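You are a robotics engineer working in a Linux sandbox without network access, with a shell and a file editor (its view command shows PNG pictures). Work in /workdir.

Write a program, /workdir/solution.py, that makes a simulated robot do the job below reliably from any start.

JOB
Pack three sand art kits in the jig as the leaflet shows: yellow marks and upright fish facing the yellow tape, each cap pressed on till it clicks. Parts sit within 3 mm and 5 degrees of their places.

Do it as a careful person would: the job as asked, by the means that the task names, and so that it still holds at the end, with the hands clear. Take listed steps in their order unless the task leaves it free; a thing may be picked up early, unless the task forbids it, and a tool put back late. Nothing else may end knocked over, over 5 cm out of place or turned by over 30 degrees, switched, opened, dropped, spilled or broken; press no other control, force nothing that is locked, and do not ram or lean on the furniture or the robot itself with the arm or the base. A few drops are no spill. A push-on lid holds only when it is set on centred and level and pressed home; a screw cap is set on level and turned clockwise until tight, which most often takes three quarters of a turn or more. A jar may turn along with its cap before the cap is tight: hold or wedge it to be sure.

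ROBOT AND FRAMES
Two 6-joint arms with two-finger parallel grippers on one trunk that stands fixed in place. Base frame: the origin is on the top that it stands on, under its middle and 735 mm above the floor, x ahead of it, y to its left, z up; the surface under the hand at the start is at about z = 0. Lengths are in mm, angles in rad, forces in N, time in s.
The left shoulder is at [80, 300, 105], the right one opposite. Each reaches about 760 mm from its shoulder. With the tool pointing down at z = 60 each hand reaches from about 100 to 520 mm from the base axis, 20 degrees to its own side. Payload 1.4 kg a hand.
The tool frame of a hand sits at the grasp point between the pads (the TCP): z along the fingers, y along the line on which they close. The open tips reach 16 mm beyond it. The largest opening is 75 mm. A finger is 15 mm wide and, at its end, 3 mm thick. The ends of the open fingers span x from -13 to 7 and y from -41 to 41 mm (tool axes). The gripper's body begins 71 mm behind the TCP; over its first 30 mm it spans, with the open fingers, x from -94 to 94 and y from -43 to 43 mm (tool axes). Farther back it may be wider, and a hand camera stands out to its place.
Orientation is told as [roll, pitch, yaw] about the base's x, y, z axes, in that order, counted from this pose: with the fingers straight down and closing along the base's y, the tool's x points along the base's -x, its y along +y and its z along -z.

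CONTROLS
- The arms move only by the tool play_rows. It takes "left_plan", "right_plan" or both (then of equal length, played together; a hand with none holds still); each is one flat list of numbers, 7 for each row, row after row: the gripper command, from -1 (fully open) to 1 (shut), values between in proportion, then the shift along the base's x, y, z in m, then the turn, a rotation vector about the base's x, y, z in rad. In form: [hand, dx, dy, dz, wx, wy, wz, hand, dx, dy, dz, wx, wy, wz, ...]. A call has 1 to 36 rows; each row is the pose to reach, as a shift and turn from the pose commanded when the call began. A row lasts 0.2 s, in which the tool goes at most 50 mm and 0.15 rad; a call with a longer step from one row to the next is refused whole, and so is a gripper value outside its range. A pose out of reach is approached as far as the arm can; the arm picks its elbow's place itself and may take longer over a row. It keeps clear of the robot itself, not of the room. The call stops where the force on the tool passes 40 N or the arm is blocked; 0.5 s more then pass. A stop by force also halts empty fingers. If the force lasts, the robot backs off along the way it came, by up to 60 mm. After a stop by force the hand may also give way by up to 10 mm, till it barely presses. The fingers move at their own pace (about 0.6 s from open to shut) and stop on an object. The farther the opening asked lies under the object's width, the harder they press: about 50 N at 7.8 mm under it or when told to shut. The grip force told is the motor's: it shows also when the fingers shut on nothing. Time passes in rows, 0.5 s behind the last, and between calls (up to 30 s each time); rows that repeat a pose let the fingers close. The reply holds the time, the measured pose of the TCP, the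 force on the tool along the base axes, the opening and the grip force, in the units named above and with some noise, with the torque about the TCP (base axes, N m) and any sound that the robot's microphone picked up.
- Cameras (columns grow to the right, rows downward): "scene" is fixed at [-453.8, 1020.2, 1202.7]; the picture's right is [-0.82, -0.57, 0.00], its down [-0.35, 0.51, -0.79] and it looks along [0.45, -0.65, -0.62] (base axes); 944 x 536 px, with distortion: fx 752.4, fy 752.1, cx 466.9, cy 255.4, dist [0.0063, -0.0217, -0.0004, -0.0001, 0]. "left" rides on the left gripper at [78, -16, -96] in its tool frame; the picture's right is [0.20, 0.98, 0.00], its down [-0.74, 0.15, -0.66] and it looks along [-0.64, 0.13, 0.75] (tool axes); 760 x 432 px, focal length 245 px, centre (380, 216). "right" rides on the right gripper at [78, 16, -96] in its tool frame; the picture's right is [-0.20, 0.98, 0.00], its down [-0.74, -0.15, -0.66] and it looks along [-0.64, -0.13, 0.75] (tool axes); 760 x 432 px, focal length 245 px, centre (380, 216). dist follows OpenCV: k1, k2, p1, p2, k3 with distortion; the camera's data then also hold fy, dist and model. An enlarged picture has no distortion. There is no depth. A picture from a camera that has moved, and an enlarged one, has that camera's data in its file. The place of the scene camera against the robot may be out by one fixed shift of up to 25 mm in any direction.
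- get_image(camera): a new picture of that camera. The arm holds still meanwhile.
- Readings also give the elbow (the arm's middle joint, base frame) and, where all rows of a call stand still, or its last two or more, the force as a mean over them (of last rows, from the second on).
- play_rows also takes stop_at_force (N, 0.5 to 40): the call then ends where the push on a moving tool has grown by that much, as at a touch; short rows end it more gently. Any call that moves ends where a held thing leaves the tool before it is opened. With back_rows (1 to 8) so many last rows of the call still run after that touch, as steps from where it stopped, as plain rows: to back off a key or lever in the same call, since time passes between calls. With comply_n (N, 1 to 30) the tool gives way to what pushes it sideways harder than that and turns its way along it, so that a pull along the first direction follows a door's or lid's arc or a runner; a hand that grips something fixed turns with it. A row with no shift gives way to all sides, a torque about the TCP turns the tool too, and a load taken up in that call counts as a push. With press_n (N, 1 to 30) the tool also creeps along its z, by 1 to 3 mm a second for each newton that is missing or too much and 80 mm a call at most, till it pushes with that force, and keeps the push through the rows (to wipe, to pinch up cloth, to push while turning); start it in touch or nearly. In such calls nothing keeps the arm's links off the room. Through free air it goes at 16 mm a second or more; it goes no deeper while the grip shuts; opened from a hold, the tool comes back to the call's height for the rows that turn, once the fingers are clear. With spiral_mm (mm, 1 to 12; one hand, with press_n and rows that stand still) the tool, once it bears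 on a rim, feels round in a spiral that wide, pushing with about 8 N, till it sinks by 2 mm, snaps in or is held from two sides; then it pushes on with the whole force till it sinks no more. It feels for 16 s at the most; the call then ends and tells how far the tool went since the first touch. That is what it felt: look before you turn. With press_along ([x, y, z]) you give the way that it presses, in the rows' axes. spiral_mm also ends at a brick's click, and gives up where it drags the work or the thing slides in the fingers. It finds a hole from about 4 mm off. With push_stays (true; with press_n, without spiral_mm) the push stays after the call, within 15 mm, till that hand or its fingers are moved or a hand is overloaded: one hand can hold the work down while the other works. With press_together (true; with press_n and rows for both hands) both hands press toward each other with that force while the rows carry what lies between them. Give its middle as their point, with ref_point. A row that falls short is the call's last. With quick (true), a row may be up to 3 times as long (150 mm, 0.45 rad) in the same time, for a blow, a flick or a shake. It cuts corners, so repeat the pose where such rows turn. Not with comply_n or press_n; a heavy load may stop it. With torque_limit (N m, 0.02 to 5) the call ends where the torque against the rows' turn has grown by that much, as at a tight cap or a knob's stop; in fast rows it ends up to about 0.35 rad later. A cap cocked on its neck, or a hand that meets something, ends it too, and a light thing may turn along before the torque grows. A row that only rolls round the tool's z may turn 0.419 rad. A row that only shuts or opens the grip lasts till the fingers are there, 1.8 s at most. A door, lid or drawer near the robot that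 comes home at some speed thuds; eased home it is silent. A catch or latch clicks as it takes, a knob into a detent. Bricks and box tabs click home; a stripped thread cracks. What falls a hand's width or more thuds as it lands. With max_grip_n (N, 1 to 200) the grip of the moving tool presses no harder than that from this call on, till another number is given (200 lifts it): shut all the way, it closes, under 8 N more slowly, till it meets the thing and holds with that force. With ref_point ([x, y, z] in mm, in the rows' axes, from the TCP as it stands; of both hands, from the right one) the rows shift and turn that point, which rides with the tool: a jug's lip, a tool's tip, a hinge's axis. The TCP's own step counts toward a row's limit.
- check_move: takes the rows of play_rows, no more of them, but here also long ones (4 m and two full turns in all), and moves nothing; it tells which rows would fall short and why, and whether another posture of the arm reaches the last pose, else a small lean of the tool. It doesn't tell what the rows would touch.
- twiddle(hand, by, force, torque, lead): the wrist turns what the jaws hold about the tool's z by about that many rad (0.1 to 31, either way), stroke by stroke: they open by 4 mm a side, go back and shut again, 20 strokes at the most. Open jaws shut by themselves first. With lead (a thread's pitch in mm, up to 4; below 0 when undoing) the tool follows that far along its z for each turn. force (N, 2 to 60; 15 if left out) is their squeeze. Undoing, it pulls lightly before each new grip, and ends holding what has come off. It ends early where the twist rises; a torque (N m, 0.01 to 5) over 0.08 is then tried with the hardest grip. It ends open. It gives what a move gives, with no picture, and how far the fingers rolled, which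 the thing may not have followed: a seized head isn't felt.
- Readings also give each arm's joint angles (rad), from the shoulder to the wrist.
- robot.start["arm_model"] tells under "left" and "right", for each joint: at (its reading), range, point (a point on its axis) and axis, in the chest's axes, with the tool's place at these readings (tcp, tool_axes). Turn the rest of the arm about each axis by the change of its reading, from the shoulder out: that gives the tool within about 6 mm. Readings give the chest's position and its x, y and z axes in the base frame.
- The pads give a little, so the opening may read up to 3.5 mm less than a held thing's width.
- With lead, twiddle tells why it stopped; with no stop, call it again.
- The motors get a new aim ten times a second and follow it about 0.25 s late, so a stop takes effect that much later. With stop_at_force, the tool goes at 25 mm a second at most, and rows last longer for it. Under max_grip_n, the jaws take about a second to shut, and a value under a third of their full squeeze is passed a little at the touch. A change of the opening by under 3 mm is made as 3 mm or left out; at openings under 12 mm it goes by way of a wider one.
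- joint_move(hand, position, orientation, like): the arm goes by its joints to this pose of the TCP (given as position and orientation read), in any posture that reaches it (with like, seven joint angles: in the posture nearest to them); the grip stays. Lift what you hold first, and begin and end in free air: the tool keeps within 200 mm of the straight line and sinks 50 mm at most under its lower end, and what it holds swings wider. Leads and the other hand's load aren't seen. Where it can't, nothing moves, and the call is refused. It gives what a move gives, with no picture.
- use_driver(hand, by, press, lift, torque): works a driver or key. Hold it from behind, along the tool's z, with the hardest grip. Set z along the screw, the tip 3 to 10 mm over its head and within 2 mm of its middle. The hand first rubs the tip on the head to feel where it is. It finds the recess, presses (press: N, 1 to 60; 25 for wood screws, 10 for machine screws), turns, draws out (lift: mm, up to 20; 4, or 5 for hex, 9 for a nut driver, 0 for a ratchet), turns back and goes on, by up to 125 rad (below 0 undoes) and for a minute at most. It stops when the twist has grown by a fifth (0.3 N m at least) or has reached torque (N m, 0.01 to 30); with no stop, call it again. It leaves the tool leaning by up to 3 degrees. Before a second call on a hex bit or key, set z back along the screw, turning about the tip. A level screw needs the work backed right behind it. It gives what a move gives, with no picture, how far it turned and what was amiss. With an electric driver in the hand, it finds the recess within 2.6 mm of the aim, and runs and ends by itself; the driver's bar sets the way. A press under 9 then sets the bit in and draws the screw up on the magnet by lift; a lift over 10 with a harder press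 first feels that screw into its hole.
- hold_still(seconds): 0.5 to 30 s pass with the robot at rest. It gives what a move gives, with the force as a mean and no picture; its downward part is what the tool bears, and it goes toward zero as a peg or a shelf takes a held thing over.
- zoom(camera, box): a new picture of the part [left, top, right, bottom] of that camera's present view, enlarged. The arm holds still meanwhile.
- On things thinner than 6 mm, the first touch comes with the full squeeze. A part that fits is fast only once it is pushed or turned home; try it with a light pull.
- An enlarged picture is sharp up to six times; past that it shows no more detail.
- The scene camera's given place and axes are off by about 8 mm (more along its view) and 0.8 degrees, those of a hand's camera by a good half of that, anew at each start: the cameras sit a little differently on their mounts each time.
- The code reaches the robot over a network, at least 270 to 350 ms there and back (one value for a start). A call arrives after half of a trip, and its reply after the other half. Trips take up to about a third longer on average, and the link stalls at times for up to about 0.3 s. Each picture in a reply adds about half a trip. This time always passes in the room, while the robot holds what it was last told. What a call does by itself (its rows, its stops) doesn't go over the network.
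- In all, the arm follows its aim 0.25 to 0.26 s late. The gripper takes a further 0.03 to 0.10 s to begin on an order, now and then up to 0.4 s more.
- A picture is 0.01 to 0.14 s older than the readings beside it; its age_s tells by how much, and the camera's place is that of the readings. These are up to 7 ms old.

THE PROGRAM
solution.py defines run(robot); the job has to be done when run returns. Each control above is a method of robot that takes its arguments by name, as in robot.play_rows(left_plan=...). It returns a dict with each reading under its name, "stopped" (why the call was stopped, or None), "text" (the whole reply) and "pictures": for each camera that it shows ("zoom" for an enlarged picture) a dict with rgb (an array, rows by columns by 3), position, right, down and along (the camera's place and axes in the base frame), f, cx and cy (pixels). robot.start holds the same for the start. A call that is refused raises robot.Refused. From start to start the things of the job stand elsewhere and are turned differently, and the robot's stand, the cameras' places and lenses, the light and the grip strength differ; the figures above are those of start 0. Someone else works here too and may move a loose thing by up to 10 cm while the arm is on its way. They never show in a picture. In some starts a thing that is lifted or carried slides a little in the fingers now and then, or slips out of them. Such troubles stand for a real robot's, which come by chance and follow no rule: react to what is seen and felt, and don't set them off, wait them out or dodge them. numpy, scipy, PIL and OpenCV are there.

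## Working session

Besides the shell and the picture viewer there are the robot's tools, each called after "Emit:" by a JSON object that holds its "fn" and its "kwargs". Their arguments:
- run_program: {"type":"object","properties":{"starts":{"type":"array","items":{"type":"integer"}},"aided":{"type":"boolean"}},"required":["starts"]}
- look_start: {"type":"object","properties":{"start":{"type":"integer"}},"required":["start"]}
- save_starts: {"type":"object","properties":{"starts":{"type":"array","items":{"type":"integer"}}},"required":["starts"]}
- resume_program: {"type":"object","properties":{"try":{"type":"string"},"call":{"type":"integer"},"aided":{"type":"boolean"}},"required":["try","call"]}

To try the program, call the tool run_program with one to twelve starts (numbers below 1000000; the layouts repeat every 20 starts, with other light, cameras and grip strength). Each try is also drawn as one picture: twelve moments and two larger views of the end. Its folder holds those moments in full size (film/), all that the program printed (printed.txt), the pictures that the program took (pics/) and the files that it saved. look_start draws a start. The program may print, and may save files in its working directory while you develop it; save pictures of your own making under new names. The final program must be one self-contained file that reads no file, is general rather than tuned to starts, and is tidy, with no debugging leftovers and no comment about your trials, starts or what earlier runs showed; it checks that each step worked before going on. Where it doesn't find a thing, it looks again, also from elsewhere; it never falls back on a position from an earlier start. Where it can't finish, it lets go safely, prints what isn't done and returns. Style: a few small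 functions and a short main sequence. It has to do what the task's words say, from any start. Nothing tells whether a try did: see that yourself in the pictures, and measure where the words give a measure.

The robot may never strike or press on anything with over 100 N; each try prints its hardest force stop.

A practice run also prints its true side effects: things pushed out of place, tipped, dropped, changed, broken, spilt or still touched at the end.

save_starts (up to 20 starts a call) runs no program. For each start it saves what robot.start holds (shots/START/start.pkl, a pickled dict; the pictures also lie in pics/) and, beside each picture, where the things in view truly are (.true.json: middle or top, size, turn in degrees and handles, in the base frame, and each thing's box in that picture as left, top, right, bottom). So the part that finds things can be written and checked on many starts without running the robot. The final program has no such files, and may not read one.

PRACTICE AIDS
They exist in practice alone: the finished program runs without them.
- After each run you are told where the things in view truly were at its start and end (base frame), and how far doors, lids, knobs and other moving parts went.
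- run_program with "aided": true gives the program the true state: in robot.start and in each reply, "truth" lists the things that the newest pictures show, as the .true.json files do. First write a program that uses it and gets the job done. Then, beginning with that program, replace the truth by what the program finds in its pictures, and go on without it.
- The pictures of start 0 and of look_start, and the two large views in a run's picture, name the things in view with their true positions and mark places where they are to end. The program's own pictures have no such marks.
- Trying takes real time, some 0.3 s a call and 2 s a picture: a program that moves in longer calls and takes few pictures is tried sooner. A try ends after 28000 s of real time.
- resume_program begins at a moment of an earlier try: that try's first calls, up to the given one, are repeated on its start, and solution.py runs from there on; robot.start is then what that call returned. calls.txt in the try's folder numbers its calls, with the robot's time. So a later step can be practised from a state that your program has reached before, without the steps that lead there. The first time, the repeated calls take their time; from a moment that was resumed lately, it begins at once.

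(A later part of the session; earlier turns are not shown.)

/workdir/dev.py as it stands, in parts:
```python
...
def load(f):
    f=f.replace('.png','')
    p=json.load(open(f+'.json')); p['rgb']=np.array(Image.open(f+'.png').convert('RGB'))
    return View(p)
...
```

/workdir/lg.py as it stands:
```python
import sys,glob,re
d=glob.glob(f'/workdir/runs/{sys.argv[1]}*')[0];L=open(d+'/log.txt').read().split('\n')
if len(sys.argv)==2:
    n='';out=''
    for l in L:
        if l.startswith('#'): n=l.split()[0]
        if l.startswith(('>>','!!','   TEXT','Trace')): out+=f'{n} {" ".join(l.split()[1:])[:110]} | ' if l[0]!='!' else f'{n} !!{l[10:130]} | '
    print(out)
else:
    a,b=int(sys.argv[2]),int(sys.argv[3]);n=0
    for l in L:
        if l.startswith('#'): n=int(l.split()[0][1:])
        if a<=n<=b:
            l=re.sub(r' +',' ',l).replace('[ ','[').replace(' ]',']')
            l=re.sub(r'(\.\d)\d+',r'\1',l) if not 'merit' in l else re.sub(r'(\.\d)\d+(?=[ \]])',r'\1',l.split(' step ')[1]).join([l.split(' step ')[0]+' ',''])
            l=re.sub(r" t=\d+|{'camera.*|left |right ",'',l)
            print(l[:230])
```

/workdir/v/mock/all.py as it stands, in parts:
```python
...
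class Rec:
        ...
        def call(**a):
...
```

View /workdir/v/a.png

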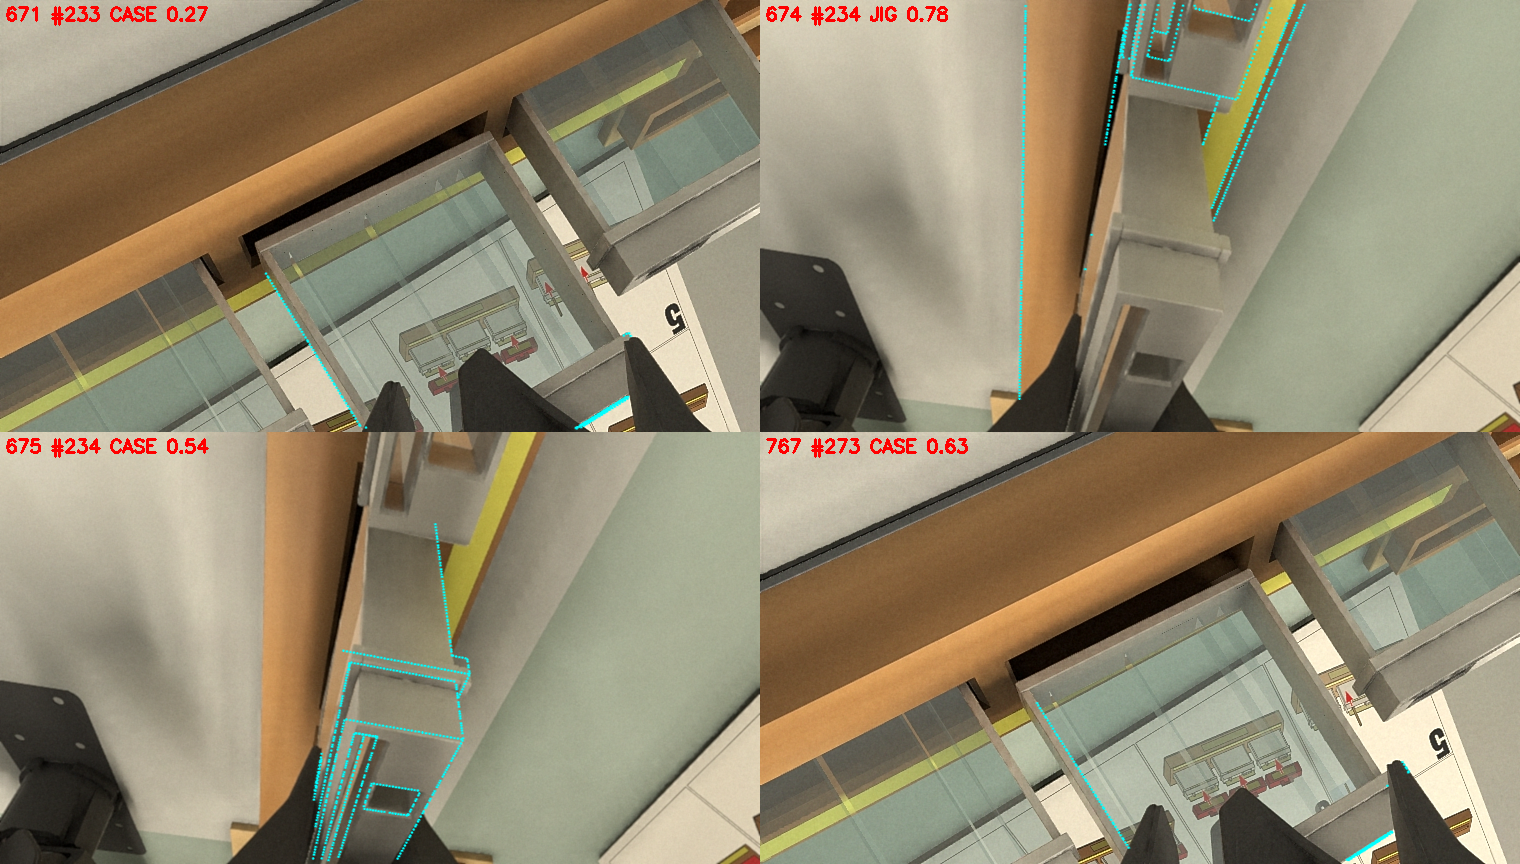

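```bash
cd /workdir; export OMP_NUM_THREADS=1 OPENBLAS_NUM_THREADS=1; cat > tr.py <<'E'
"""truth of things at calls: python tr.py RUN pattern call..."""
import sys,glob,pickle,numpy as np
d=glob.glob(f'/workdir/runs/{sys.argv[1]}*')[0];L=pickle.load(open(d+'/log.pkl','rb'))
T={l[1]:l[2] for l in L if l[0]=='truth'}
for n in sys.argv[3:]:
    print('#'+n,end=' ')
    for t in T.get(int(n),[]):
        if any(p in t['name'] for p in sys.argv[2].split(',')): print('|',{k:v for k,v in t.items() if k in('name','centre','yaw','tilt')}.values().__repr__()[12:-1],end=' ')
    print()
E
python tr.py 017_start0 case,jig 216 219 223 226 233 234 242 273 274; python - <<'E'
import pickle,glob
L=pickle.load(open(glob.glob('/workdir/runs/017_start0*')[0]+'/log.pkl','rb'))
T={l[1]:l[2] for l in L if l[0]=='truth'}
print(T[234])
E
```

```text
#216 | ['packing jig', [253.0, -101.0, 20.0], 89.0, 0] | ['clear kit case', [251.0, -212.0, 64.0], 89.0, 0] | ['clear kit case', [253.0, -98.0, 123.0], 90.0, 1] | ['clear kit case', [255.0, 9.0, 64.0], 89.0, 0] 
#219 | ['packing jig', [253.0, -101.0, 20.0], 89.0, 0] | ['clear kit case', [251.0, -212.0, 64.0], 89.0, 0] | ['clear kit case', [253.0, -99.0, 123.0], 90.0, 1] | ['clear kit case', [255.0, 9.0, 64.0], 89.0, 0] 
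#223 | ['packing jig', [253.0, -101.0, 20.0], 89.0, 0] | ['clear kit case', [251.0, -212.0, 64.0], 89.0, 0] | ['clear kit case', [252.0, -98.0, 108.0], 89.0, 1] | ['clear kit case', [255.0, 9.0, 64.0], 89.0, 0] 
#226 | ['packing jig', [253.0, -101.0, 20.0], 89.0, 0] | ['clear kit case', [251.0, -212.0, 64.0], 89.0, 0] | ['clear kit case', [252.0, -102.0, 99.0], 87.0, 0] | ['clear kit case', [255.0, 9.0, 64.0], 89.0, 0] 
#233 | ['packing jig', [253.0, -101.0, 20.0], 89.0, 0] | ['clear kit case', [251.0, -212.0, 64.0], 89.0, 0] | ['clear kit case', [253.0, -101.0, 98.0], 87.0, 1] | ['clear kit case', [255.0, 9.0, 64.0], 89.0, 0] 
#234 | ['packing jig', [253.0, -101.0, 20.0], 89.0, 0] | ['clear kit case', [251.0, -212.0, 64.0], 89.0, 0] | ['clear kit case', [253.0, -101.0, 98.0], 87.0, 1] | ['clear kit case', [255.0, 9.0, 64.0], 89.0, 0] 
#242 | ['packing jig', [253.0, -101.0, 20.0], 89.0, 0] | ['clear kit case', [251.0, -212.0, 64.0], 89.0, 0] | ['clear kit case', [254.0, -103.0, 99.0], 87.0, 0] | ['clear kit case', [255.0, 9.0, 64.0], 89.0, 0] 
#273 | ['packing jig', [253.0, -101.0, 20.0], 89.0, 0] | ['clear kit case', [251.0, -212.0, 64.0], 89.0, 0] | ['clear kit case', [254.0, -105.0, 101.0], 87.0, 0] | ['clear kit case', [255.0, 9.0, 64.0], 89.0, 0] 
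#274 | ['packing jig', [253.0, -101.0, 20.0], 89.0, 0] | ['clear kit case', [251.0, -212.0, 64.0], 89.0, 0] | ['clear kit case', [254.0, -105.0, 101.0], 87.0, 0] | ['clear kit case', [255.0, 9.0, 64.0], 89.0, 0] 
[{'name': 'packing jig', 'centre': [253.0, -101.0, 20.0], 'size': [335.0, 80.0, 40.0], 'yaw': 89.0, 'tilt': 0, 'foot_top_z': [0.0, 40.0]}, {'name': 'clear kit case', 'centre': [251.0, -212.0, 64.0], 'size': [98.0, 23.0, 108.0], 'yaw': 89.0, 'tilt': 0, 'foot_top_z': [10.0, 118.0]}, {'name': 'fish picture board', 'centre': [214.0, -375.0, 71.0], 'size': [85.0, 2.0, 117.0], 'yaw': -90.0, 'tilt': 1, 'foot_top_z': [12.0, 129.0]}, {'name': 'carded sand strip', 'centre': [215.0, -458.0, 67.0], 'size': [25.0, 6.0, 110.0], 'yaw': -90.0, 'tilt': 0, 'foot_top_z': [12.0, 122.0]}, {'name': 'long peeling stick', 'centre': [213.0, -509.0, 68.0], 'size': [6.0, 6.0, 112.0], 'yaw': -90.0, 'tilt': 2, 'foot_top_z': [12.0, 124.0]}, {'name': 'clear kit case', 'centre': [253.0, -101.0, 98.0], 'size': [98.0, 23.0, 108.0], 'yaw': 87.0, 'tilt': 1, 'foot_top_z': [43.0, 152.0]}, {'name': 'fish picture board', 'centre': [294.0, -375.0, 71.0], 'size': [85.0, 2.0, 117.0], 'yaw': -90.0, 'tilt': 1, 'foot_top_z': [12.0, 129.0]}, {'name': 'carded sand strip', 'centre': [295.0, -458.0, 67.0], 'size': [25.0, 6.0, 110.0], 'yaw': -90.0, 'tilt': 0, 'foot_top_z': [12.0, 122.0]}, {'name': 'long peeling stick', 'centre': [294.0, -512.0, 68.0], 'size': [6.0, 6.0, 112.0], 'yaw': -90.0, 'tilt': 2, 'foot_top_z': [12.0, 124.0]}, {'name': 'clear kit case', 'centre': [255.0, 9.0, 64.0], 'size': [98.0, 23.0, 108.0], 'yaw': 89.0, 'tilt': 0, 'foot_top_z': [10.0, 118.0]}, {'name': 'fish picture board', 'centre': [377.0, -375.0, 71.0], 'size': [85.0, 2.0, 117.0], 'yaw': -90.0, 'tilt': 2, 'foot_top_z': [12.0, 129.0]},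 {'name': 'carded sand strip', 'centre': [375.0, -458.0, 67.0], 'size': [25.0, 6.0, 110.0], 'yaw': -90.0, 'tilt': 0, 'foot_top_z': [12.0, 122.0]}, {'name': 'long peeling stick', 'centre': [376.0, -508.0, 68.0], 'size': [6.0, 6.0, 112.0], 'yaw': -90.0, 'tilt': 2, 'foot_top_z': [12.0, 124.0]}, {'name': 'red header cap', 'centre': [215.0, 255.0, 33.0], 'size': [99.0, 24.0, 48.0], 'yaw': -90.0, 'tilt': 0, 'foot_top_z': [9.0, 57.0]}, {'name': 'red header cap', 'centre': [302.0, 293.0, 21.0], 'size': [99.0, 24.0, 48.0], 'yaw': 113.0, 'tilt': 90, 'foot_top_z': [9.0, 33.0]}, {'name': 'red header cap', 'centre': [360.0, 296.0, 21.0], 'size': [99.0, 24.0, 48.0], 'yaw': -93.0, 'tilt': 90, 'foot_top_z': [9.0, 33.0]}]
```

```bash
cd /workdir; export OMP_NUM_THREADS=1 OPENBLAS_NUM_THREADS=1; python lg.py 017_start3; python lg.py 017_start3 607 632 | cut -c1-200;  python tr.py 017_start3 cap,case 612 616 620 
```

```text
 survey | #2 locate | #38 locate | #49 take right case CASE[286. 128. 11.] 84 | #65 put right case 84 | #86 take right case CASE[207. 132. 11.] 83 | #103 put right case 83 | #125 take left case CASE[367. 123. 11.] 32 | #142 hand_over left right case 128 | #146 take right case CASE[383. -95. 266.] 128 | #159 hand_over right left case 95 | #164 take left case CASE[393. -51. 325.] 95 | #178 put left case 95 | #200 take right board BOARD[ 294. -384. 12.] 65 | #203 !! the holder of a board is not where it was | #203 take_stock board | #217 take right board BOARD[ 371. -387. 12.] 59 | #234 put right board 59 | #258 take right board BOARD[ 211. -382. 12.] 66 | #276 put right board 66 | #308 take right board BOARD[ 291. -383. 12.] 58 | #326 put right board 58 | #350 take right strip STRIP[ 209. -464. 12.] 32 | #368 put right strip 32 | #392 take right strip STRIP[ 289. -466.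 12.] 31 | #410 put right strip 31 | #432 take right strip STRIP[ 369. -467. 12.] 96 | #449 put right strip 96 | #472 take right stick STICK[ 208. -513. 12.] 32 | #489 put right stick 32 | #512 take right stick STICK[ 287. -517. 12.] 32 | #529 put right stick 32 | #550 take right stick STICK[ 366. -519. 12.] 32 | #567 put right stick 32 | #591 take left cap CAP[290. 250. 7.] 34 | #607 put left cap 34 | #680 !! a cap would not go home | #680 take_stock cap | #684 locate | #701 put left cap 34 | #770 !! a cap would not go home | #770 take_stock cap | #788 locate | #797 locate | #801 put left cap 34 | #827 heard: snap | #832 take left cap CAP[216. 300. 22.] 152 | #847 hand_over left right cap 157 | #848 stopped in row 10 (left hand): the held thing left the tool; the commanded pose is now the measured one | #848 !! a part slipped out of the fingers | #848 take_stock cap | #856 locate | #864 locate | #868 take left cap CAP[389. 273. 22.] 137 | #883 hand_over left right cap 98 | #888 take right cap CAP[254. 101. 162.] 98 | #903 !! the fingers missed a cap | #903 (most recent call last): | 
#607 rows=1 d=[0.5 -1.0 14.5] p=[278. 260.2 76.3] f=[0.2 0.8 -0.8] gap=23.8 
>> put cap 34
#608 rows=19 d=[-15.0 -332.8 109.0] p=[266.3 -71.7 188.4] f=[1.8 -3.3 2.] gap=23.8 
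#609 get_image 
 fit[1564] RACK merit 0.86 n 300 sh 1.00 [-0.5 1. 5.0 0.0 -0.6 -0.1] sd [3.0 4.3 3.5 0.5 0.5 0.9]
 fit[1565] CASE merit 0.81 n 300 sh 0.53 [-0.7 -1.8 0.9 -0.1 -0.0 -0.4] sd [1.7 1.6 1.1 0.2 0.2 0.4]
#610 rows=19 d=[-168.9 102.7 -373.4] p=[278.2 -181.3 410.5] f=[0.9 0.2 0.8] gap=34.6 
#611 get_image 
 fit[1569] fingers merit 0.00 n 0 sh 0.20 [0. 0. 0. 0. -0. 0.] sd [2.2 2.6 2.2 0.5 0.5 0.5]
#612 zoom 
 fit[1571] CAP merit 0.00 n 0 sh 0.00 [0. -0. -0. -0. 0. -0.] sd [2.8 2.8 2.0 0.8 0.9 0.8]
 fit[1572] CAP merit 0.00 n 0 sh 0.00 [0. -0. -0. -0. 0. -0.] sd [6.8 2.8 7.0 0.6 7.0 0.6]
#613 rows=4 d=[-1.7 1.6 -26.3] p=[265.2 -70.8 159.5] f=[1.7 -2.6 0.5] gap=23.8 
#614 zoom 
 fit[1576] CASE merit 0.00 n 0 sh 0.00 [0. 0. 0. -0. -0. -0.] sd [3.9 3.9 1.6 0.5 0.5 0.5]
 fit[1577] CAP merit 0.00 n 0 sh 0.00 [0. -0. 0. -0. 0. -0.] sd [3.1 3.1 2.1 0.8 1.0 0.8]
 fit[1578] CAP merit 0.00 n 0 sh 0.00 [0. -0. 0. -0. 0. -0.] sd [6.9 3.0 7.0 0.6 7.0 0.6]
#615 zoom 
 fit[1580] CASE merit 0.74 n 231 sh 0.37 [-0.6 -0.4 0.9 -0.3 0.1 -0.2] sd [1.4 1.4 1.1 0.4 0.3 0.4]
 fit[1581] CAP merit 0.84 n 300 sh 0.89 [0.3 0.9 -0.5 0.9 -0.6 0.5] sd [0.9 0.4 0.8 0.6 0.8 0.6]
 poke 0 0 tilt 0.0
#616 rows=1 d=[-1.7 -0.6 -5.9] p=[263. -72.1 153.5] f=[1.4 -2.1 0.8] gap=23.8 
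#617 zoom 
 fit[1585] CASE merit 0.00 n 0 sh 0.00 [0. 0. 0. 0. 0. -0.] sd [3.9 3.9 1.6 0.5 0.5 0.5]
 fit[1586] CAP merit 0.00 n 0 sh 0.00 [0. 0. -0. -0. 0. -0.] sd [3.0 3.0 1.8 0.6 0.6 0.6]
 fit[1587] CAP merit 0.00 n 0 sh 0.00 [0. 0. -0. -0. 0. -0.] sd [6.9 3.0 7.0 0.6 7.0 0.6]
#618 zoom 
 fit[1589] CASE merit 0.64 n 136 sh 0.24 [-0.2 0.1 -0.0 -0.0 0.2 0.] sd [0.9 0.7 0.7 0.2 0.3 0.2]
 fit[1590] CAP merit 0.84 n 300 sh 0.88 [-0.1 0.1 0.0 0.1 -0.0 0.0] sd [0.3 0.2 0.3 0.2 0.2 0.2]
#619 rows=2 d=[0.1 0.5 -4.1] p=[262.8 -71.7 149.4] f=[0.4 -1.7 1.1] gap=23.8 
 lag -4 [-0.0 -0.4 -0.2] [0.2] lead [0.3 0.1 -0.0]
#620 rows=2 d=[0.2 0.2 -4.1] p=[261.8 -71.8 145.5] f=[-2.2 5. -2.7] gap=23.8 
 lag 0 [0.5 -1.0 -0.6] [0.3] lead [1.6 0.5 -0.3]
#621 rows=3 d=[1.2 0.4 -9.3] p=[263.8 -71.4 143.5] f=[1.4 -3.8 5.5] gap=23.8 
 lag 9 [-3.7 0.1 -6.7] [7.6] lead [0.8 0.5 -7.6]
#622 rows=4 d=[-0.8 -0.5 10.6] p=[261.9 -71.2 148.9] f=[-2. 3.4 -2.] gap=23.8 
#623 rows=1 d=[1.1 -0.3 0.1] p=[263.1 -72.7 149.] f=[-0.4 1.4 -1.4] gap=23.8 
 poke 0 0 tilt 0.0
#624 rows=1 d=[-0.0 1.0 4.0] p=[262.4 -71.8 153.] f=[-1.5 2.1 -1.9] gap=23.8 
#625 zoom 
 fit[1604] CASE merit 0.00 n 0 sh 0.00 [-0. -0. -0. -0. -0. -0.] sd [3.9 3.9 1.6 0.5 0.5 0.5]
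 fit[1605] CAP merit 0.00 n 0 sh 0.00 [0. 0. 0. -0. -0. 0.] sd [3.0 3.1 1.9 0.6 0.6 0.6]
 fit[1606] CAP merit 0.00 n 0 sh 0.00 [0. 0. 0. -0. -0. 0.] sd [7.0 3.1 7.0 0.6 7.0 0.7]
#626 zoom 
 fit[1608] CASE merit 0.66 n 137 sh 0.23 [-0.7 -0.2 0.2 -0.0 0.2 -0.0] sd [1.2 1.2 0.9 0.3 0.4 0.4]
 fit[1609] CAP merit 0.84 n 300 sh 0.87 [-0.0 0.0 0.0 0.0 -0.0 0.0] sd [0.2 0.1 0.2 0.1 0.1 0.1]
#627 rows=1 d=[0.7 0.1 -3.8] p=[263.3 -72.2 148.] f=[0.4 -1. 1.1] gap=23.8 
 lag -4 [0.1 -0.3 1.1] [-1.1] lead [-0.1 0.5 1.1]
#628 rows=1 d=[-0.2 0.5 -2.9] p=[262.3 -71.7 144.3] f=[1.8 -3.7 2.5] gap=23.8 
 lag 0 [0.9 -0.4 0.4] [-0.7] lead [0.6 0.5 1.8]
#629 rows=3 d=[0.6 0.1 -8.3] p=[263.9 -71.4 143.] f=[0.7 -1.6 3.8] gap=23.8 
 lag 9 [-3.5 0.3 -6.4] [7.3] lead [-0.2 0.4 -5.1]
#630 rows=4 d=[0.2 -0.4 8.1] p=[263.9 -70.4 146.4] f=[-0.6 0.4 -1.] gap=23.8 
#631 rows=1 d=[-0.8 -1.3 2.5] p=[263.8 -71.3 148.5] f=[-1.4 3. -1.5] gap=23.8 
 poke 1.5 0 tilt 0.0
#632 rows=1 d=[0.4 -1.4 4.4] p=[263.9 -72.7 153.1] f=[-1.1 1.9 -1.3] gap=23.8 
#612 | ['clear kit case', [249.0, -85.0, 64.0], 144.0, 0] | ['clear kit case', [338.0, -150.0, 64.0], 144.0, 0] | ['clear kit case', [160.0, -20.0, 64.0], 144.0, 0] | ['red header cap', [220.0, 289.0, 21.0], 55.0, 90] | ['red header cap', [250.0, -86.0, 186.0], 145.0, 0] | ['red header cap', [373.0, 303.0, 21.0], -176.0, 90] 
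#616 | ['clear kit case', [249.0, -85.0, 64.0], 144.0, 0] | ['clear kit case', [338.0, -150.0, 64.0], 144.0, 0] | ['clear kit case', [160.0, -20.0, 64.0], 144.0, 0] | ['red header cap', [220.0, 289.0, 21.0], 55.0, 90] | ['red header cap', [248.0, -86.0, 152.0], 143.0, 0] | ['red header cap', [373.0, 303.0, 21.0], -176.0, 90] 
#620 | ['clear kit case', [249.0, -85.0, 64.0], 144.0, 0] | ['clear kit case', [338.0, -150.0, 64.0], 144.0, 0] | ['clear kit case', [160.0, -20.0, 64.0], 144.0, 0] | ['red header cap', [220.0, 289.0, 21.0], 55.0, 90] | ['red header cap', [247.0, -85.0, 144.0], 143.0, 0] | ['red header cap', [373.0, 303.0, 21.0], -176.0, 90] 
```

```bash
cd /workdir; grep -l spiral *.py src_old/* 2>/dev/null; grep -h -A1 "spiral" runs/*/log.txt | cut -c1-420 | head -30; ls runs | tr '\n' ' '
```

```text
002_start10 003_start10 004_start10 005_start10 006_start10 007_start10 007_start30 007_start31 008_start0 008_start1 008_start5 008_start7 009_start10 009_start4 010_start10 010_start4 011_start0 011_start1 011_start10 011_start4 012_start10 012_start30 013_start0 013_start1 013_start2 013_start3 013_start4 013_start5 013_start6 013_start8 014_start0 014_start30 015_start30 016_start30 017_start0 017_start1 017_start2 017_start3 017_start4 017_start5 017_start6 017_start8 
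```

```bash
cd /workdir; export OMP_NUM_THREADS=1 OPENBLAS_NUM_THREADS=1; python lg.py 017_start3 832 903 | grep -v "^ fit" | cut -c1-170;  python tr.py 017_start3 cap 836 840 846 847 848 856 886 897 900 901
```

```text
#832 rows=16 d=[225.8 -138.9 380.4] p=[361.7 -290.6 628.2] f=[-0.6 0.5 -2.1] gap=34.6 
>> take cap CAP[216. 300. 22.] 152 
#833 rows=1 d=[0. 0. 0.] p=[259.3 -63.3 172.8] f=[1. -0.3 -0.3] gap=49.7 {'max_grip_n': 200} 
#834 rows=12 d=[-22.3 345.6 -89.0] p=[237.1 279.8 89.9] f=[-1. -0.2 -0.4] gap=49.7 
#835 get_image 
#836 zoom 
#837 rows=3 d=[-0.2 3.0 -32.] p=[235. 283.7 58.3] f=[-0.6 0.3 0.4] gap=49.7 
#838 zoom 
#839 rows=2 d=[0.5 -0.7 -15.7] p=[237.1 283.2 41.9] f=[0.5 0.5 1.] gap=49.7 
#840 zoom 
#841 rows=1 d=[-1.6 -0.2 -5.6] p=[235.3 284.4 37.] f=[1.4 0.2 1.6] gap=49.7 
#842 rows=1 d=[0.0 -1.5 -4.6] p=[236.1 282.8 32.3] f=[0.9 -0.2 0.] gap=49.7 
#843 rows=1 d=[0. 0. 0.] p=[235.9 282.4 32.2] f=[0.4 1.2 1.6] gap=34.9 {'max_grip_n': 45} 
#844 rows=1 d=[0.0 -0.0 3.9] p=[234.3 283.1 33.] f=[-1.5 0.3 -1.2] gap=34.9 
#845 rows=3 d=[1.7 -0.7 10.0] p=[234.5 282.5 42.1] f=[0.2 -0.3 -1.4] gap=34.9 
#846 rows=3 d=[1.8 -0.2 16.8] p=[236.8 281. 59.2] f=[0.3 1.3 -1.3] gap=34.9 
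#847 rows=1 d=[-0.1 1.2 14.7] p=[236.6 282.3 73.9] f=[0.1 -0.8 -1.2] gap=34.9 
>> hand_over cap 157
#848 rows=13 d=[15.7 -317.2 136.5] p=[279.8 85. 138.9] f=[1.2 -1.1 0.] gap=0.0 {'stopped': 'stopped in row 10 (hand): the held thing the tool; the commanded pose is now t
 TEXT stopped in row 10 (hand): the held thing the tool; the commanded pose is now the measured one
!! SETBACK a part slipped out of the fingers
>> take_stock cap
#849 rows=16 d=[88.2 226.5 464.5] p=[370.4 311.7 600.1] f=[-0.7 -1.6 -1.5] gap=0.0 
#850 rows=22 d=[-117.5 160.4 -371.5] p=[245.9 -131.3 258.8] f=[-1.9 0.2 -0.7] gap=34.6 
#851 get_image 
 find JIG True [(0.6, 2341), (0.6, 2331), (0.4, 2342), (0.4, 2332)] [254.0 -88.7 0.] 142.2 [0. 0. 1.]
#852 rows=8 d=[30.2 -286.4 -53.5] p=[275.1 -415.4 203.7] f=[0.6 -0.1 0.3] gap=34.6 
#853 get_image 
 find RACK True [(0.8, 2361), (0.8, 2359), (0.8, 2357), (0.8, 2354)] [289.9 -431.0 0.] -91.8 [0. 0. 1.]
#854 rows=21 d=[87.8 126.5 428.0] p=[363.3 -290.2 627.2] f=[-1.2 -1.5 -3.] gap=34.6 
#855 rows=20 d=[-143.6 -73.2 -391.7] p=[225.6 236.6 212.4] f=[1.7 -0.4 1.7] gap=0.0 
#856 get_image 
 find TRAY True [(0.7, 2381), (0.7, 2382), (0.7, 2380), (0.7, 2374)] [290.2 189.3 0.] -92.6 [0. 0. 1.]
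>> locate 
#857 zoom 
 find scene CAP True [(0.9, 2396), (0.9, 2395), (0.9, 2394), (0.9, 2389)] [376.0 268.3 21.] -173.3 [0. 1. 0.]
#858 rows=3 d=[49.8 53.2 -8.6] p=[274. 291.8 206.7] f=[-0.8 0.6 0.3] gap=0.0 
#859 get_image 
#860 zoom 
 find CAP True [(0.9, 2415), (0.9, 2414), (0.9, 2409), (0.9, 2404)] [388.9 273.0 21.5] -176.9 [0. 1. -0.]
#861 rows=23 d=[-75.8 11.7 -70.1] p=[198.5 303.8 133.8] f=[0.3 -0.5 0.5] gap=0.0 
#862 rows=22 d=[49.4 2.1 1.5] p=[249.1 305.1 134.8] f=[-0.5 1.3 -1.] gap=0.0 
#863 get_image 
#864 zoom 
 find CAP False [(0.3, 2434), (0.3, 2432), (0.1, 2435), (0.1, 2431)] [220.6 309.4 9.2] -147.3 [0.0 0.0 1.]
>> locate 
#865 zoom 
 find scene CAP True [(0.4, 2448), (0.3, 2441), (0.3, 2449), (0.3, 2439)] [261.9 84.9 9.] -152.1 [0. 0. 1.]
#866 rows=6 d=[2.9 -148.1 67.2] p=[248.8 159.1 199.5] f=[0.2 -0.5 0.1] gap=0.0 
#867 get_image 
#868 zoom 
 find CAP True [(0.5, 2468), (0.5, 2467), (0.5, 2459), (0.5, 2458)] [225.7 111.6 11.8] 88.9 [-0. 0.0 1.]
>> take cap CAP[389. 273. 22.] 137 
#869 rows=1 d=[0. 0. 0.] p=[248.9 157.5 200.] f=[-0.3 -1.1 0.3] gap=46.1 {'max_grip_n': 200} 
#870 rows=14 d=[162.9 140.2 -111.7] p=[411. 295.8 90.3] f=[-4.8 0.1 -1.7] gap=46.1 
#871 get_image 
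#872 zoom 
#873 rows=2 d=[-0.3 2.7 -29.3] p=[413.5 298.3 62.6] f=[0.3 -0.3 0.3] gap=46.1 
#874 zoom 
#875 rows=2 d=[-2.8 1.2 -21.8] p=[410.5 299.7 41.8] f=[-0.8 -0.1 -0.7] gap=46.1 
#876 zoom 
#877 rows=1 d=[0.2 0.0 -7.1] p=[410.8 300. 33.9] f=[0.7 0.5 0.7] gap=46.1 
#878 rows=1 d=[-0.1 -0.2 -3.1] p=[411.3 300.1 31.2] f=[0. 0.9 0.4] gap=46.1 
#879 rows=1 d=[0. 0. 0.] p=[411.3 300.4 30.3] f=[1.6 0.6 2.3] gap=31.3 {'max_grip_n': 45} 
#880 rows=1 d=[0.0 -0. 3.9] p=[410. 299.9 30.6] f=[-0.5 0.2 -0.9] gap=31.3 
#881 rows=3 d=[1.4 0.4 10.6] p=[410.3 300.5 39.2] f=[0.6 0.3 -0.7] gap=31.3 
#882 rows=3 d=[1.3 -0.1 18.0] p=[413.3 300.5 57.7] f=[3.9 -0.5 -0.3] gap=31.3 
#883 rows=1 d=[-1.3 -0.2 14.6] p=[411.7 302.2 72.4] f=[3.4 0.2 -0.4] gap=31.3 
>> hand_over cap 98
#884 rows=13 d=[-59.1 -110.3 53.4] p=[353.5 190.5 128.3] f=[2. -1.2 0.7] gap=31.3 
#885 rows=13 d=[-119.3 -101.5 29.7] p=[233.1 87.9 157.7] f=[1. -2. 1.1] gap=31.3 
#886 rows=21 d=[-137.2 356.7 -326.6] p=[233.1 62.8 310.1] f=[-0.9 -1.7 -2.] gap=34.6 
#887 get_image 
#888 zoom 
>> take cap CAP[254. 101. 162.] 98 
#889 rows=1 d=[0. 0. 0.] p=[232.4 63.5 308.2] f=[0.5 -1.3 -0.3] gap=38.5 {'max_grip_n': 200} 
#890 rows=16 d=[17.3 -25.2 -80.2] p=[239.7 56.1 284.7] f=[0.1 0.7 -0.7] gap=38.5 
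#891 rows=15 d=[-0.4 -15.7 -1.1] p=[240. 40.7 283.9] f=[-2. -1.9 -2.8] gap=38.5 
#892 get_image 
#893 zoom 
#894 rows=13 d=[4.3 1.8 -36.5] p=[244.8 43.8 245.7] f=[2.1 1.9 1.7] gap=38.5 
#895 rows=12 d=[3.9 1.7 -33.7] p=[248.3 45.5 211.8] f=[1.2 1.7 0.] gap=38.5 
#896 zoom 
#897 rows=3 d=[-1.6 32.7 -19.3] p=[247.9 75.9 195.7] f=[-0.5 -0.2 0.] gap=38.5 
#898 zoom 
#899 rows=1 d=[-1.4 7.4 -6.5] p=[246.2 82.4 188.6] f=[1.3 0. 1.4] gap=38.5 
#900 rows=1 d=[0.1 4.3 -1.5] p=[245.6 87.6 185.1] f=[2. 1.5 1.] gap=38.5 
#901 rows=1 d=[0. 0. 0.] p=[245.5 87.8 184.9] f=[-1. -0.6 0.] gap=0.0 {'max_grip_n': 45} 
#902 rows=1 d=[0. 0. 0.] p=[245.6 87.8 184.9] f=[-0.8 -0.9 0.3] gap=38.2 {'max_grip_n': 200} 
#903 rows=4 d=[2.5 -43.2 28.4] p=[248.9 48. 209.6] f=[0.4 -0.5 -1.7] gap=38.2 
!! SETBACK the fingers missed a cap
Traceback (most recent call last):
 File "solution.py", line 1436, in run
 try: _run(Rec(robot))
 ~~~~^^^^^^^^^^^^
 File "solution.py", line 1369, in run
 pack(cell, kind, [Seat(case, shift(*place), depth) for case in cell.all(CASE)])
 ~~~~^^^^^^^^^^^^^^^^^^^^^^^^^^^^^^^^^^^^^^^^^^^^^^^^^^^^^^^^^^^^^^^^^^^^^^^^^^^
 File "solution.py", line 1356, in pack
 advance(cell, kind, seats)
 ~~~~~~~^^^^^^^^^^^^^^^^^^^
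 File "solution.py", line 1337, in advance
 hand_over(cell, arm, other, kind, route[1][1])
 ~~~~~~~~~^^^^^^^^^^^^^^^^^^^^^^^^^^^^^^^^^^^^^
 File "solution.py", line 1420, in g
 say('>>',name,*[getattr(x,'name',None) or (nm(x.shape)+str(x.world()[:3,3].round()) if isinstance(x,Thing) else x if isinstance(x,(int,np.integer)) else '') for x in a])
 ~^^^^^^^^
 File "solution.py", line 1217, in hand_over
 take(cell, taker, kind, part, grasp, HERE)
 ~~~~^^^^^^^^^^^^^^^^^^^^^^^^^^^^^^^^^^^^^^
 File "solution.py", line 1420, in g
 say('>>',name,*[getattr(x,'name',None) or (nm(x.shape)+str(x.world()[:3,3].round()) if isinstance(x,Thing) else x if isinstance(x,(int,np.integer)) else '') for x in a])
 ~^^^^^^^^
 File "solution.py", line 1166, in take
 raise Setback(f'the fingers missed a {kind.name}')
<run_path>.Setback: the fingers missed a cap
END JIG [253.7 -89.9 20.0] 142.4 False
END RACK [290.2 -431.7 16.7] -91.7 False
END TRAY [289.0 188.6 12.5] -92.5 False
END CASE [254.5 -90. 64.8] 142.3 True
END BOARD [162.0 -27.9 70.7] 142.4 True
END STRIP [186.0 -33.1 66.9] 142.3 True
END STICK [233.7 -70.8 68.7] -22.7 True
END CASE [341.2 -157.5 64.3] 142.7 True
END BOARD [338.2 -162.0 71.2] 142.9 True
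END STRIP [360.5 -170.7 67.8] 142.6 True
END STICK [319.3 -139.0 68.4] -52.3 True
END CASE [166.4 -22.3 64.1] 142.2 True
END BOARD [251.2 -94.1 71.7] 142.8 True
END STRIP [273.7 -102.0 67.8] 142.4 True
END STICK [145.4 -3.3 68.2] 142.2 True
END CAP [258.9 83.8 176.8] -147.3 False
END CAP [225.7 110.6 35.6] 89.0 False
END CAP [255.0 -88.8 128.1] -37.3 True
ARM [-1.1 0.6 -1.6 -3.0 -1.3 -1.0] [-6.5 4.6 -2.4] [79.5 -14.1 -94.3]
ARM [-0.8 0.0 -0.1 2.1 -1.9 -0.0] [6.1 1. -0.6] [75.0 17.5 -93.4]

#836 | ['red header cap', [220.0, 289.0, 21.0], 55.0, 90] | ['red header cap', [249.0, -85.0, 128.0], 144.0, 0] | ['red header cap', [373.0, 303.0, 21.0], -176.0, 90] 
#840 | ['red header cap', [220.0, 289.0, 21.0], 55.0, 90] | ['red header cap', [249.0, -85.0, 128.0], 144.0, 0] | ['red header cap', [373.0, 303.0, 21.0], -176.0, 90] 
#846 | ['red header cap', [221.0, 287.0, 48.0], 55.0, 90] | ['red header cap', [249.0, -85.0, 128.0], 144.0, 0] | ['red header cap', [373.0, 303.0, 21.0], -176.0, 90] 
#847 | ['red header cap', [220.0, 288.0, 63.0], 54.0, 90] | ['red header cap', [249.0, -85.0, 128.0], 144.0, 0] | ['red header cap', [373.0, 303.0, 21.0], -176.0, 90] 
#848 | ['red header cap', [238.0, 114.0, 24.0], 90.0, 124] | ['red header cap', [249.0, -85.0, 128.0], 144.0, 0] | ['red header cap', [373.0, 303.0, 21.0], -176.0, 90] 
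#856 | ['red header cap', [238.0, 114.0, 24.0], 90.0, 124] | ['red header cap', [249.0, -85.0, 128.0], 144.0, 0] | ['red header cap', [373.0, 303.0, 21.0], -176.0, 90] 
#886 | ['red header cap', [238.0, 114.0, 24.0], 90.0, 124] | ['red header cap', [249.0, -85.0, 128.0], 144.0, 0] | ['red header cap', [263.0, 61.0, 137.0], -1.0, 51] 
#897 | ['red header cap', [238.0, 114.0, 24.0], 90.0, 124] | ['red header cap', [249.0, -85.0, 128.0], 144.0, 0] | ['red header cap', [263.0, 61.0, 136.0], -1.0, 51] 
#900 | ['red header cap', [238.0, 114.0, 24.0], 90.0, 124] | ['red header cap', [249.0, -85.0, 128.0], 144.0, 0] | ['red header cap', [263.0, 61.0, 136.0], -1.0, 51] 
#901 | ['red header cap', [238.0, 114.0, 24.0], 90.0, 124] | ['red header cap', [249.0, -85.0, 128.0], 144.0, 0] | ['red header cap', [263.0, 61.0, 136.0], -1.0, 51] 
```

```bash
cd /workdir; export OMP_NUM_THREADS=1 OPENBLAS_NUM_THREADS=1; python lg.py 017_start3 869 898 | grep -v "rows=" | cut -c1-170
```

```text
#871 get_image 
#872 zoom 
 fit[2476] CAP merit 0.97 n 300 sh 0.94 [1.2 -3.0 1.6 -0.6 -0.1 0.6] sd [2.3 2.2 2.3 1.0 0.7 1.0]
#874 zoom 
 fit[2480] CAP merit 0.97 n 300 sh 0.89 [-0.8 -0.6 1. -0.0 0.0 -0.3] sd [0.8 0.8 0.8 0.5 0.3 0.5]
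#876 zoom 
 fit[2484] CAP merit 0.96 n 300 sh 0.92 [-0.2 -0.2 0.1 0.0 0.0 -0.1] sd [0.6 0.6 0.6 0.4 0.2 0.3]
>> hand_over cap 98
#887 get_image 
 fit[2506] TRAY merit 0.73 n 300 sh 0.68 [0.7 1.1 0.8 -0. 0.0 -0.3] sd [3.2 3.5 1.8 0.5 0.5 0.6]
 fit[2507] fingers merit 0.24 n 205 sh 0.64 [0.7 -0.3 -0.3 -0.0 0.0 -0.0] sd [1.6 1.7 1.6 0.5 0.5 0.5]
#888 zoom 
 fit[2509] CAP merit 0.02 n 300 sh 0.91 [-1.5 -1.3 -0.5 0.0 -0.1 0.4] sd [1.8 1.9 1.8 0.8 0.8 0.9]
 fit[2510] CAP merit 0.04 n 300 sh 0.91 [3.6 12.6 0.4 0.0 0.0 -6.6] sd [5.3 8.5 1.7 0.6 0.6 7.0]
>> take cap CAP[254. 101. 162.] 98 
#892 get_image 
 fit[2518] fingers merit 0.13 n 236 sh 0.94 [0.0 -0.1 -0.6 -0.1 0.2 -0.1] sd [2.1 1.9 2.1 0.7 0.7 0.7]
#893 zoom 
 fit[2520] CAP merit 0.03 n 300 sh 0.92 [-3.1 0.1 1.0 0.0 0.5 -0.1] sd [2.4 2.4 2.0 0.9 0.9 1.0]
#896 zoom 
 fit[2526] CAP merit 0.06 n 300 sh 0.89 [3.3 3.2 -0.9 -0.5 0.5 -1.0] sd [2.2 2.2 2.0 0.9 0.9 1.0]
#898 zoom 
 fit[2530] CAP merit 0.08 n 300 sh 0.86 [3.9 1.4 0.2 -0.6 0.3 0.0] sd [2.1 2.2 2.0 0.9 0.9 1.0]
```

```bash
cd /workdir; export OMP_NUM_THREADS=1 OPENBLAS_NUM_THREADS=1; python rep.py 017_start3 2507 2509 2518 2520
```

```text
(no output)
```

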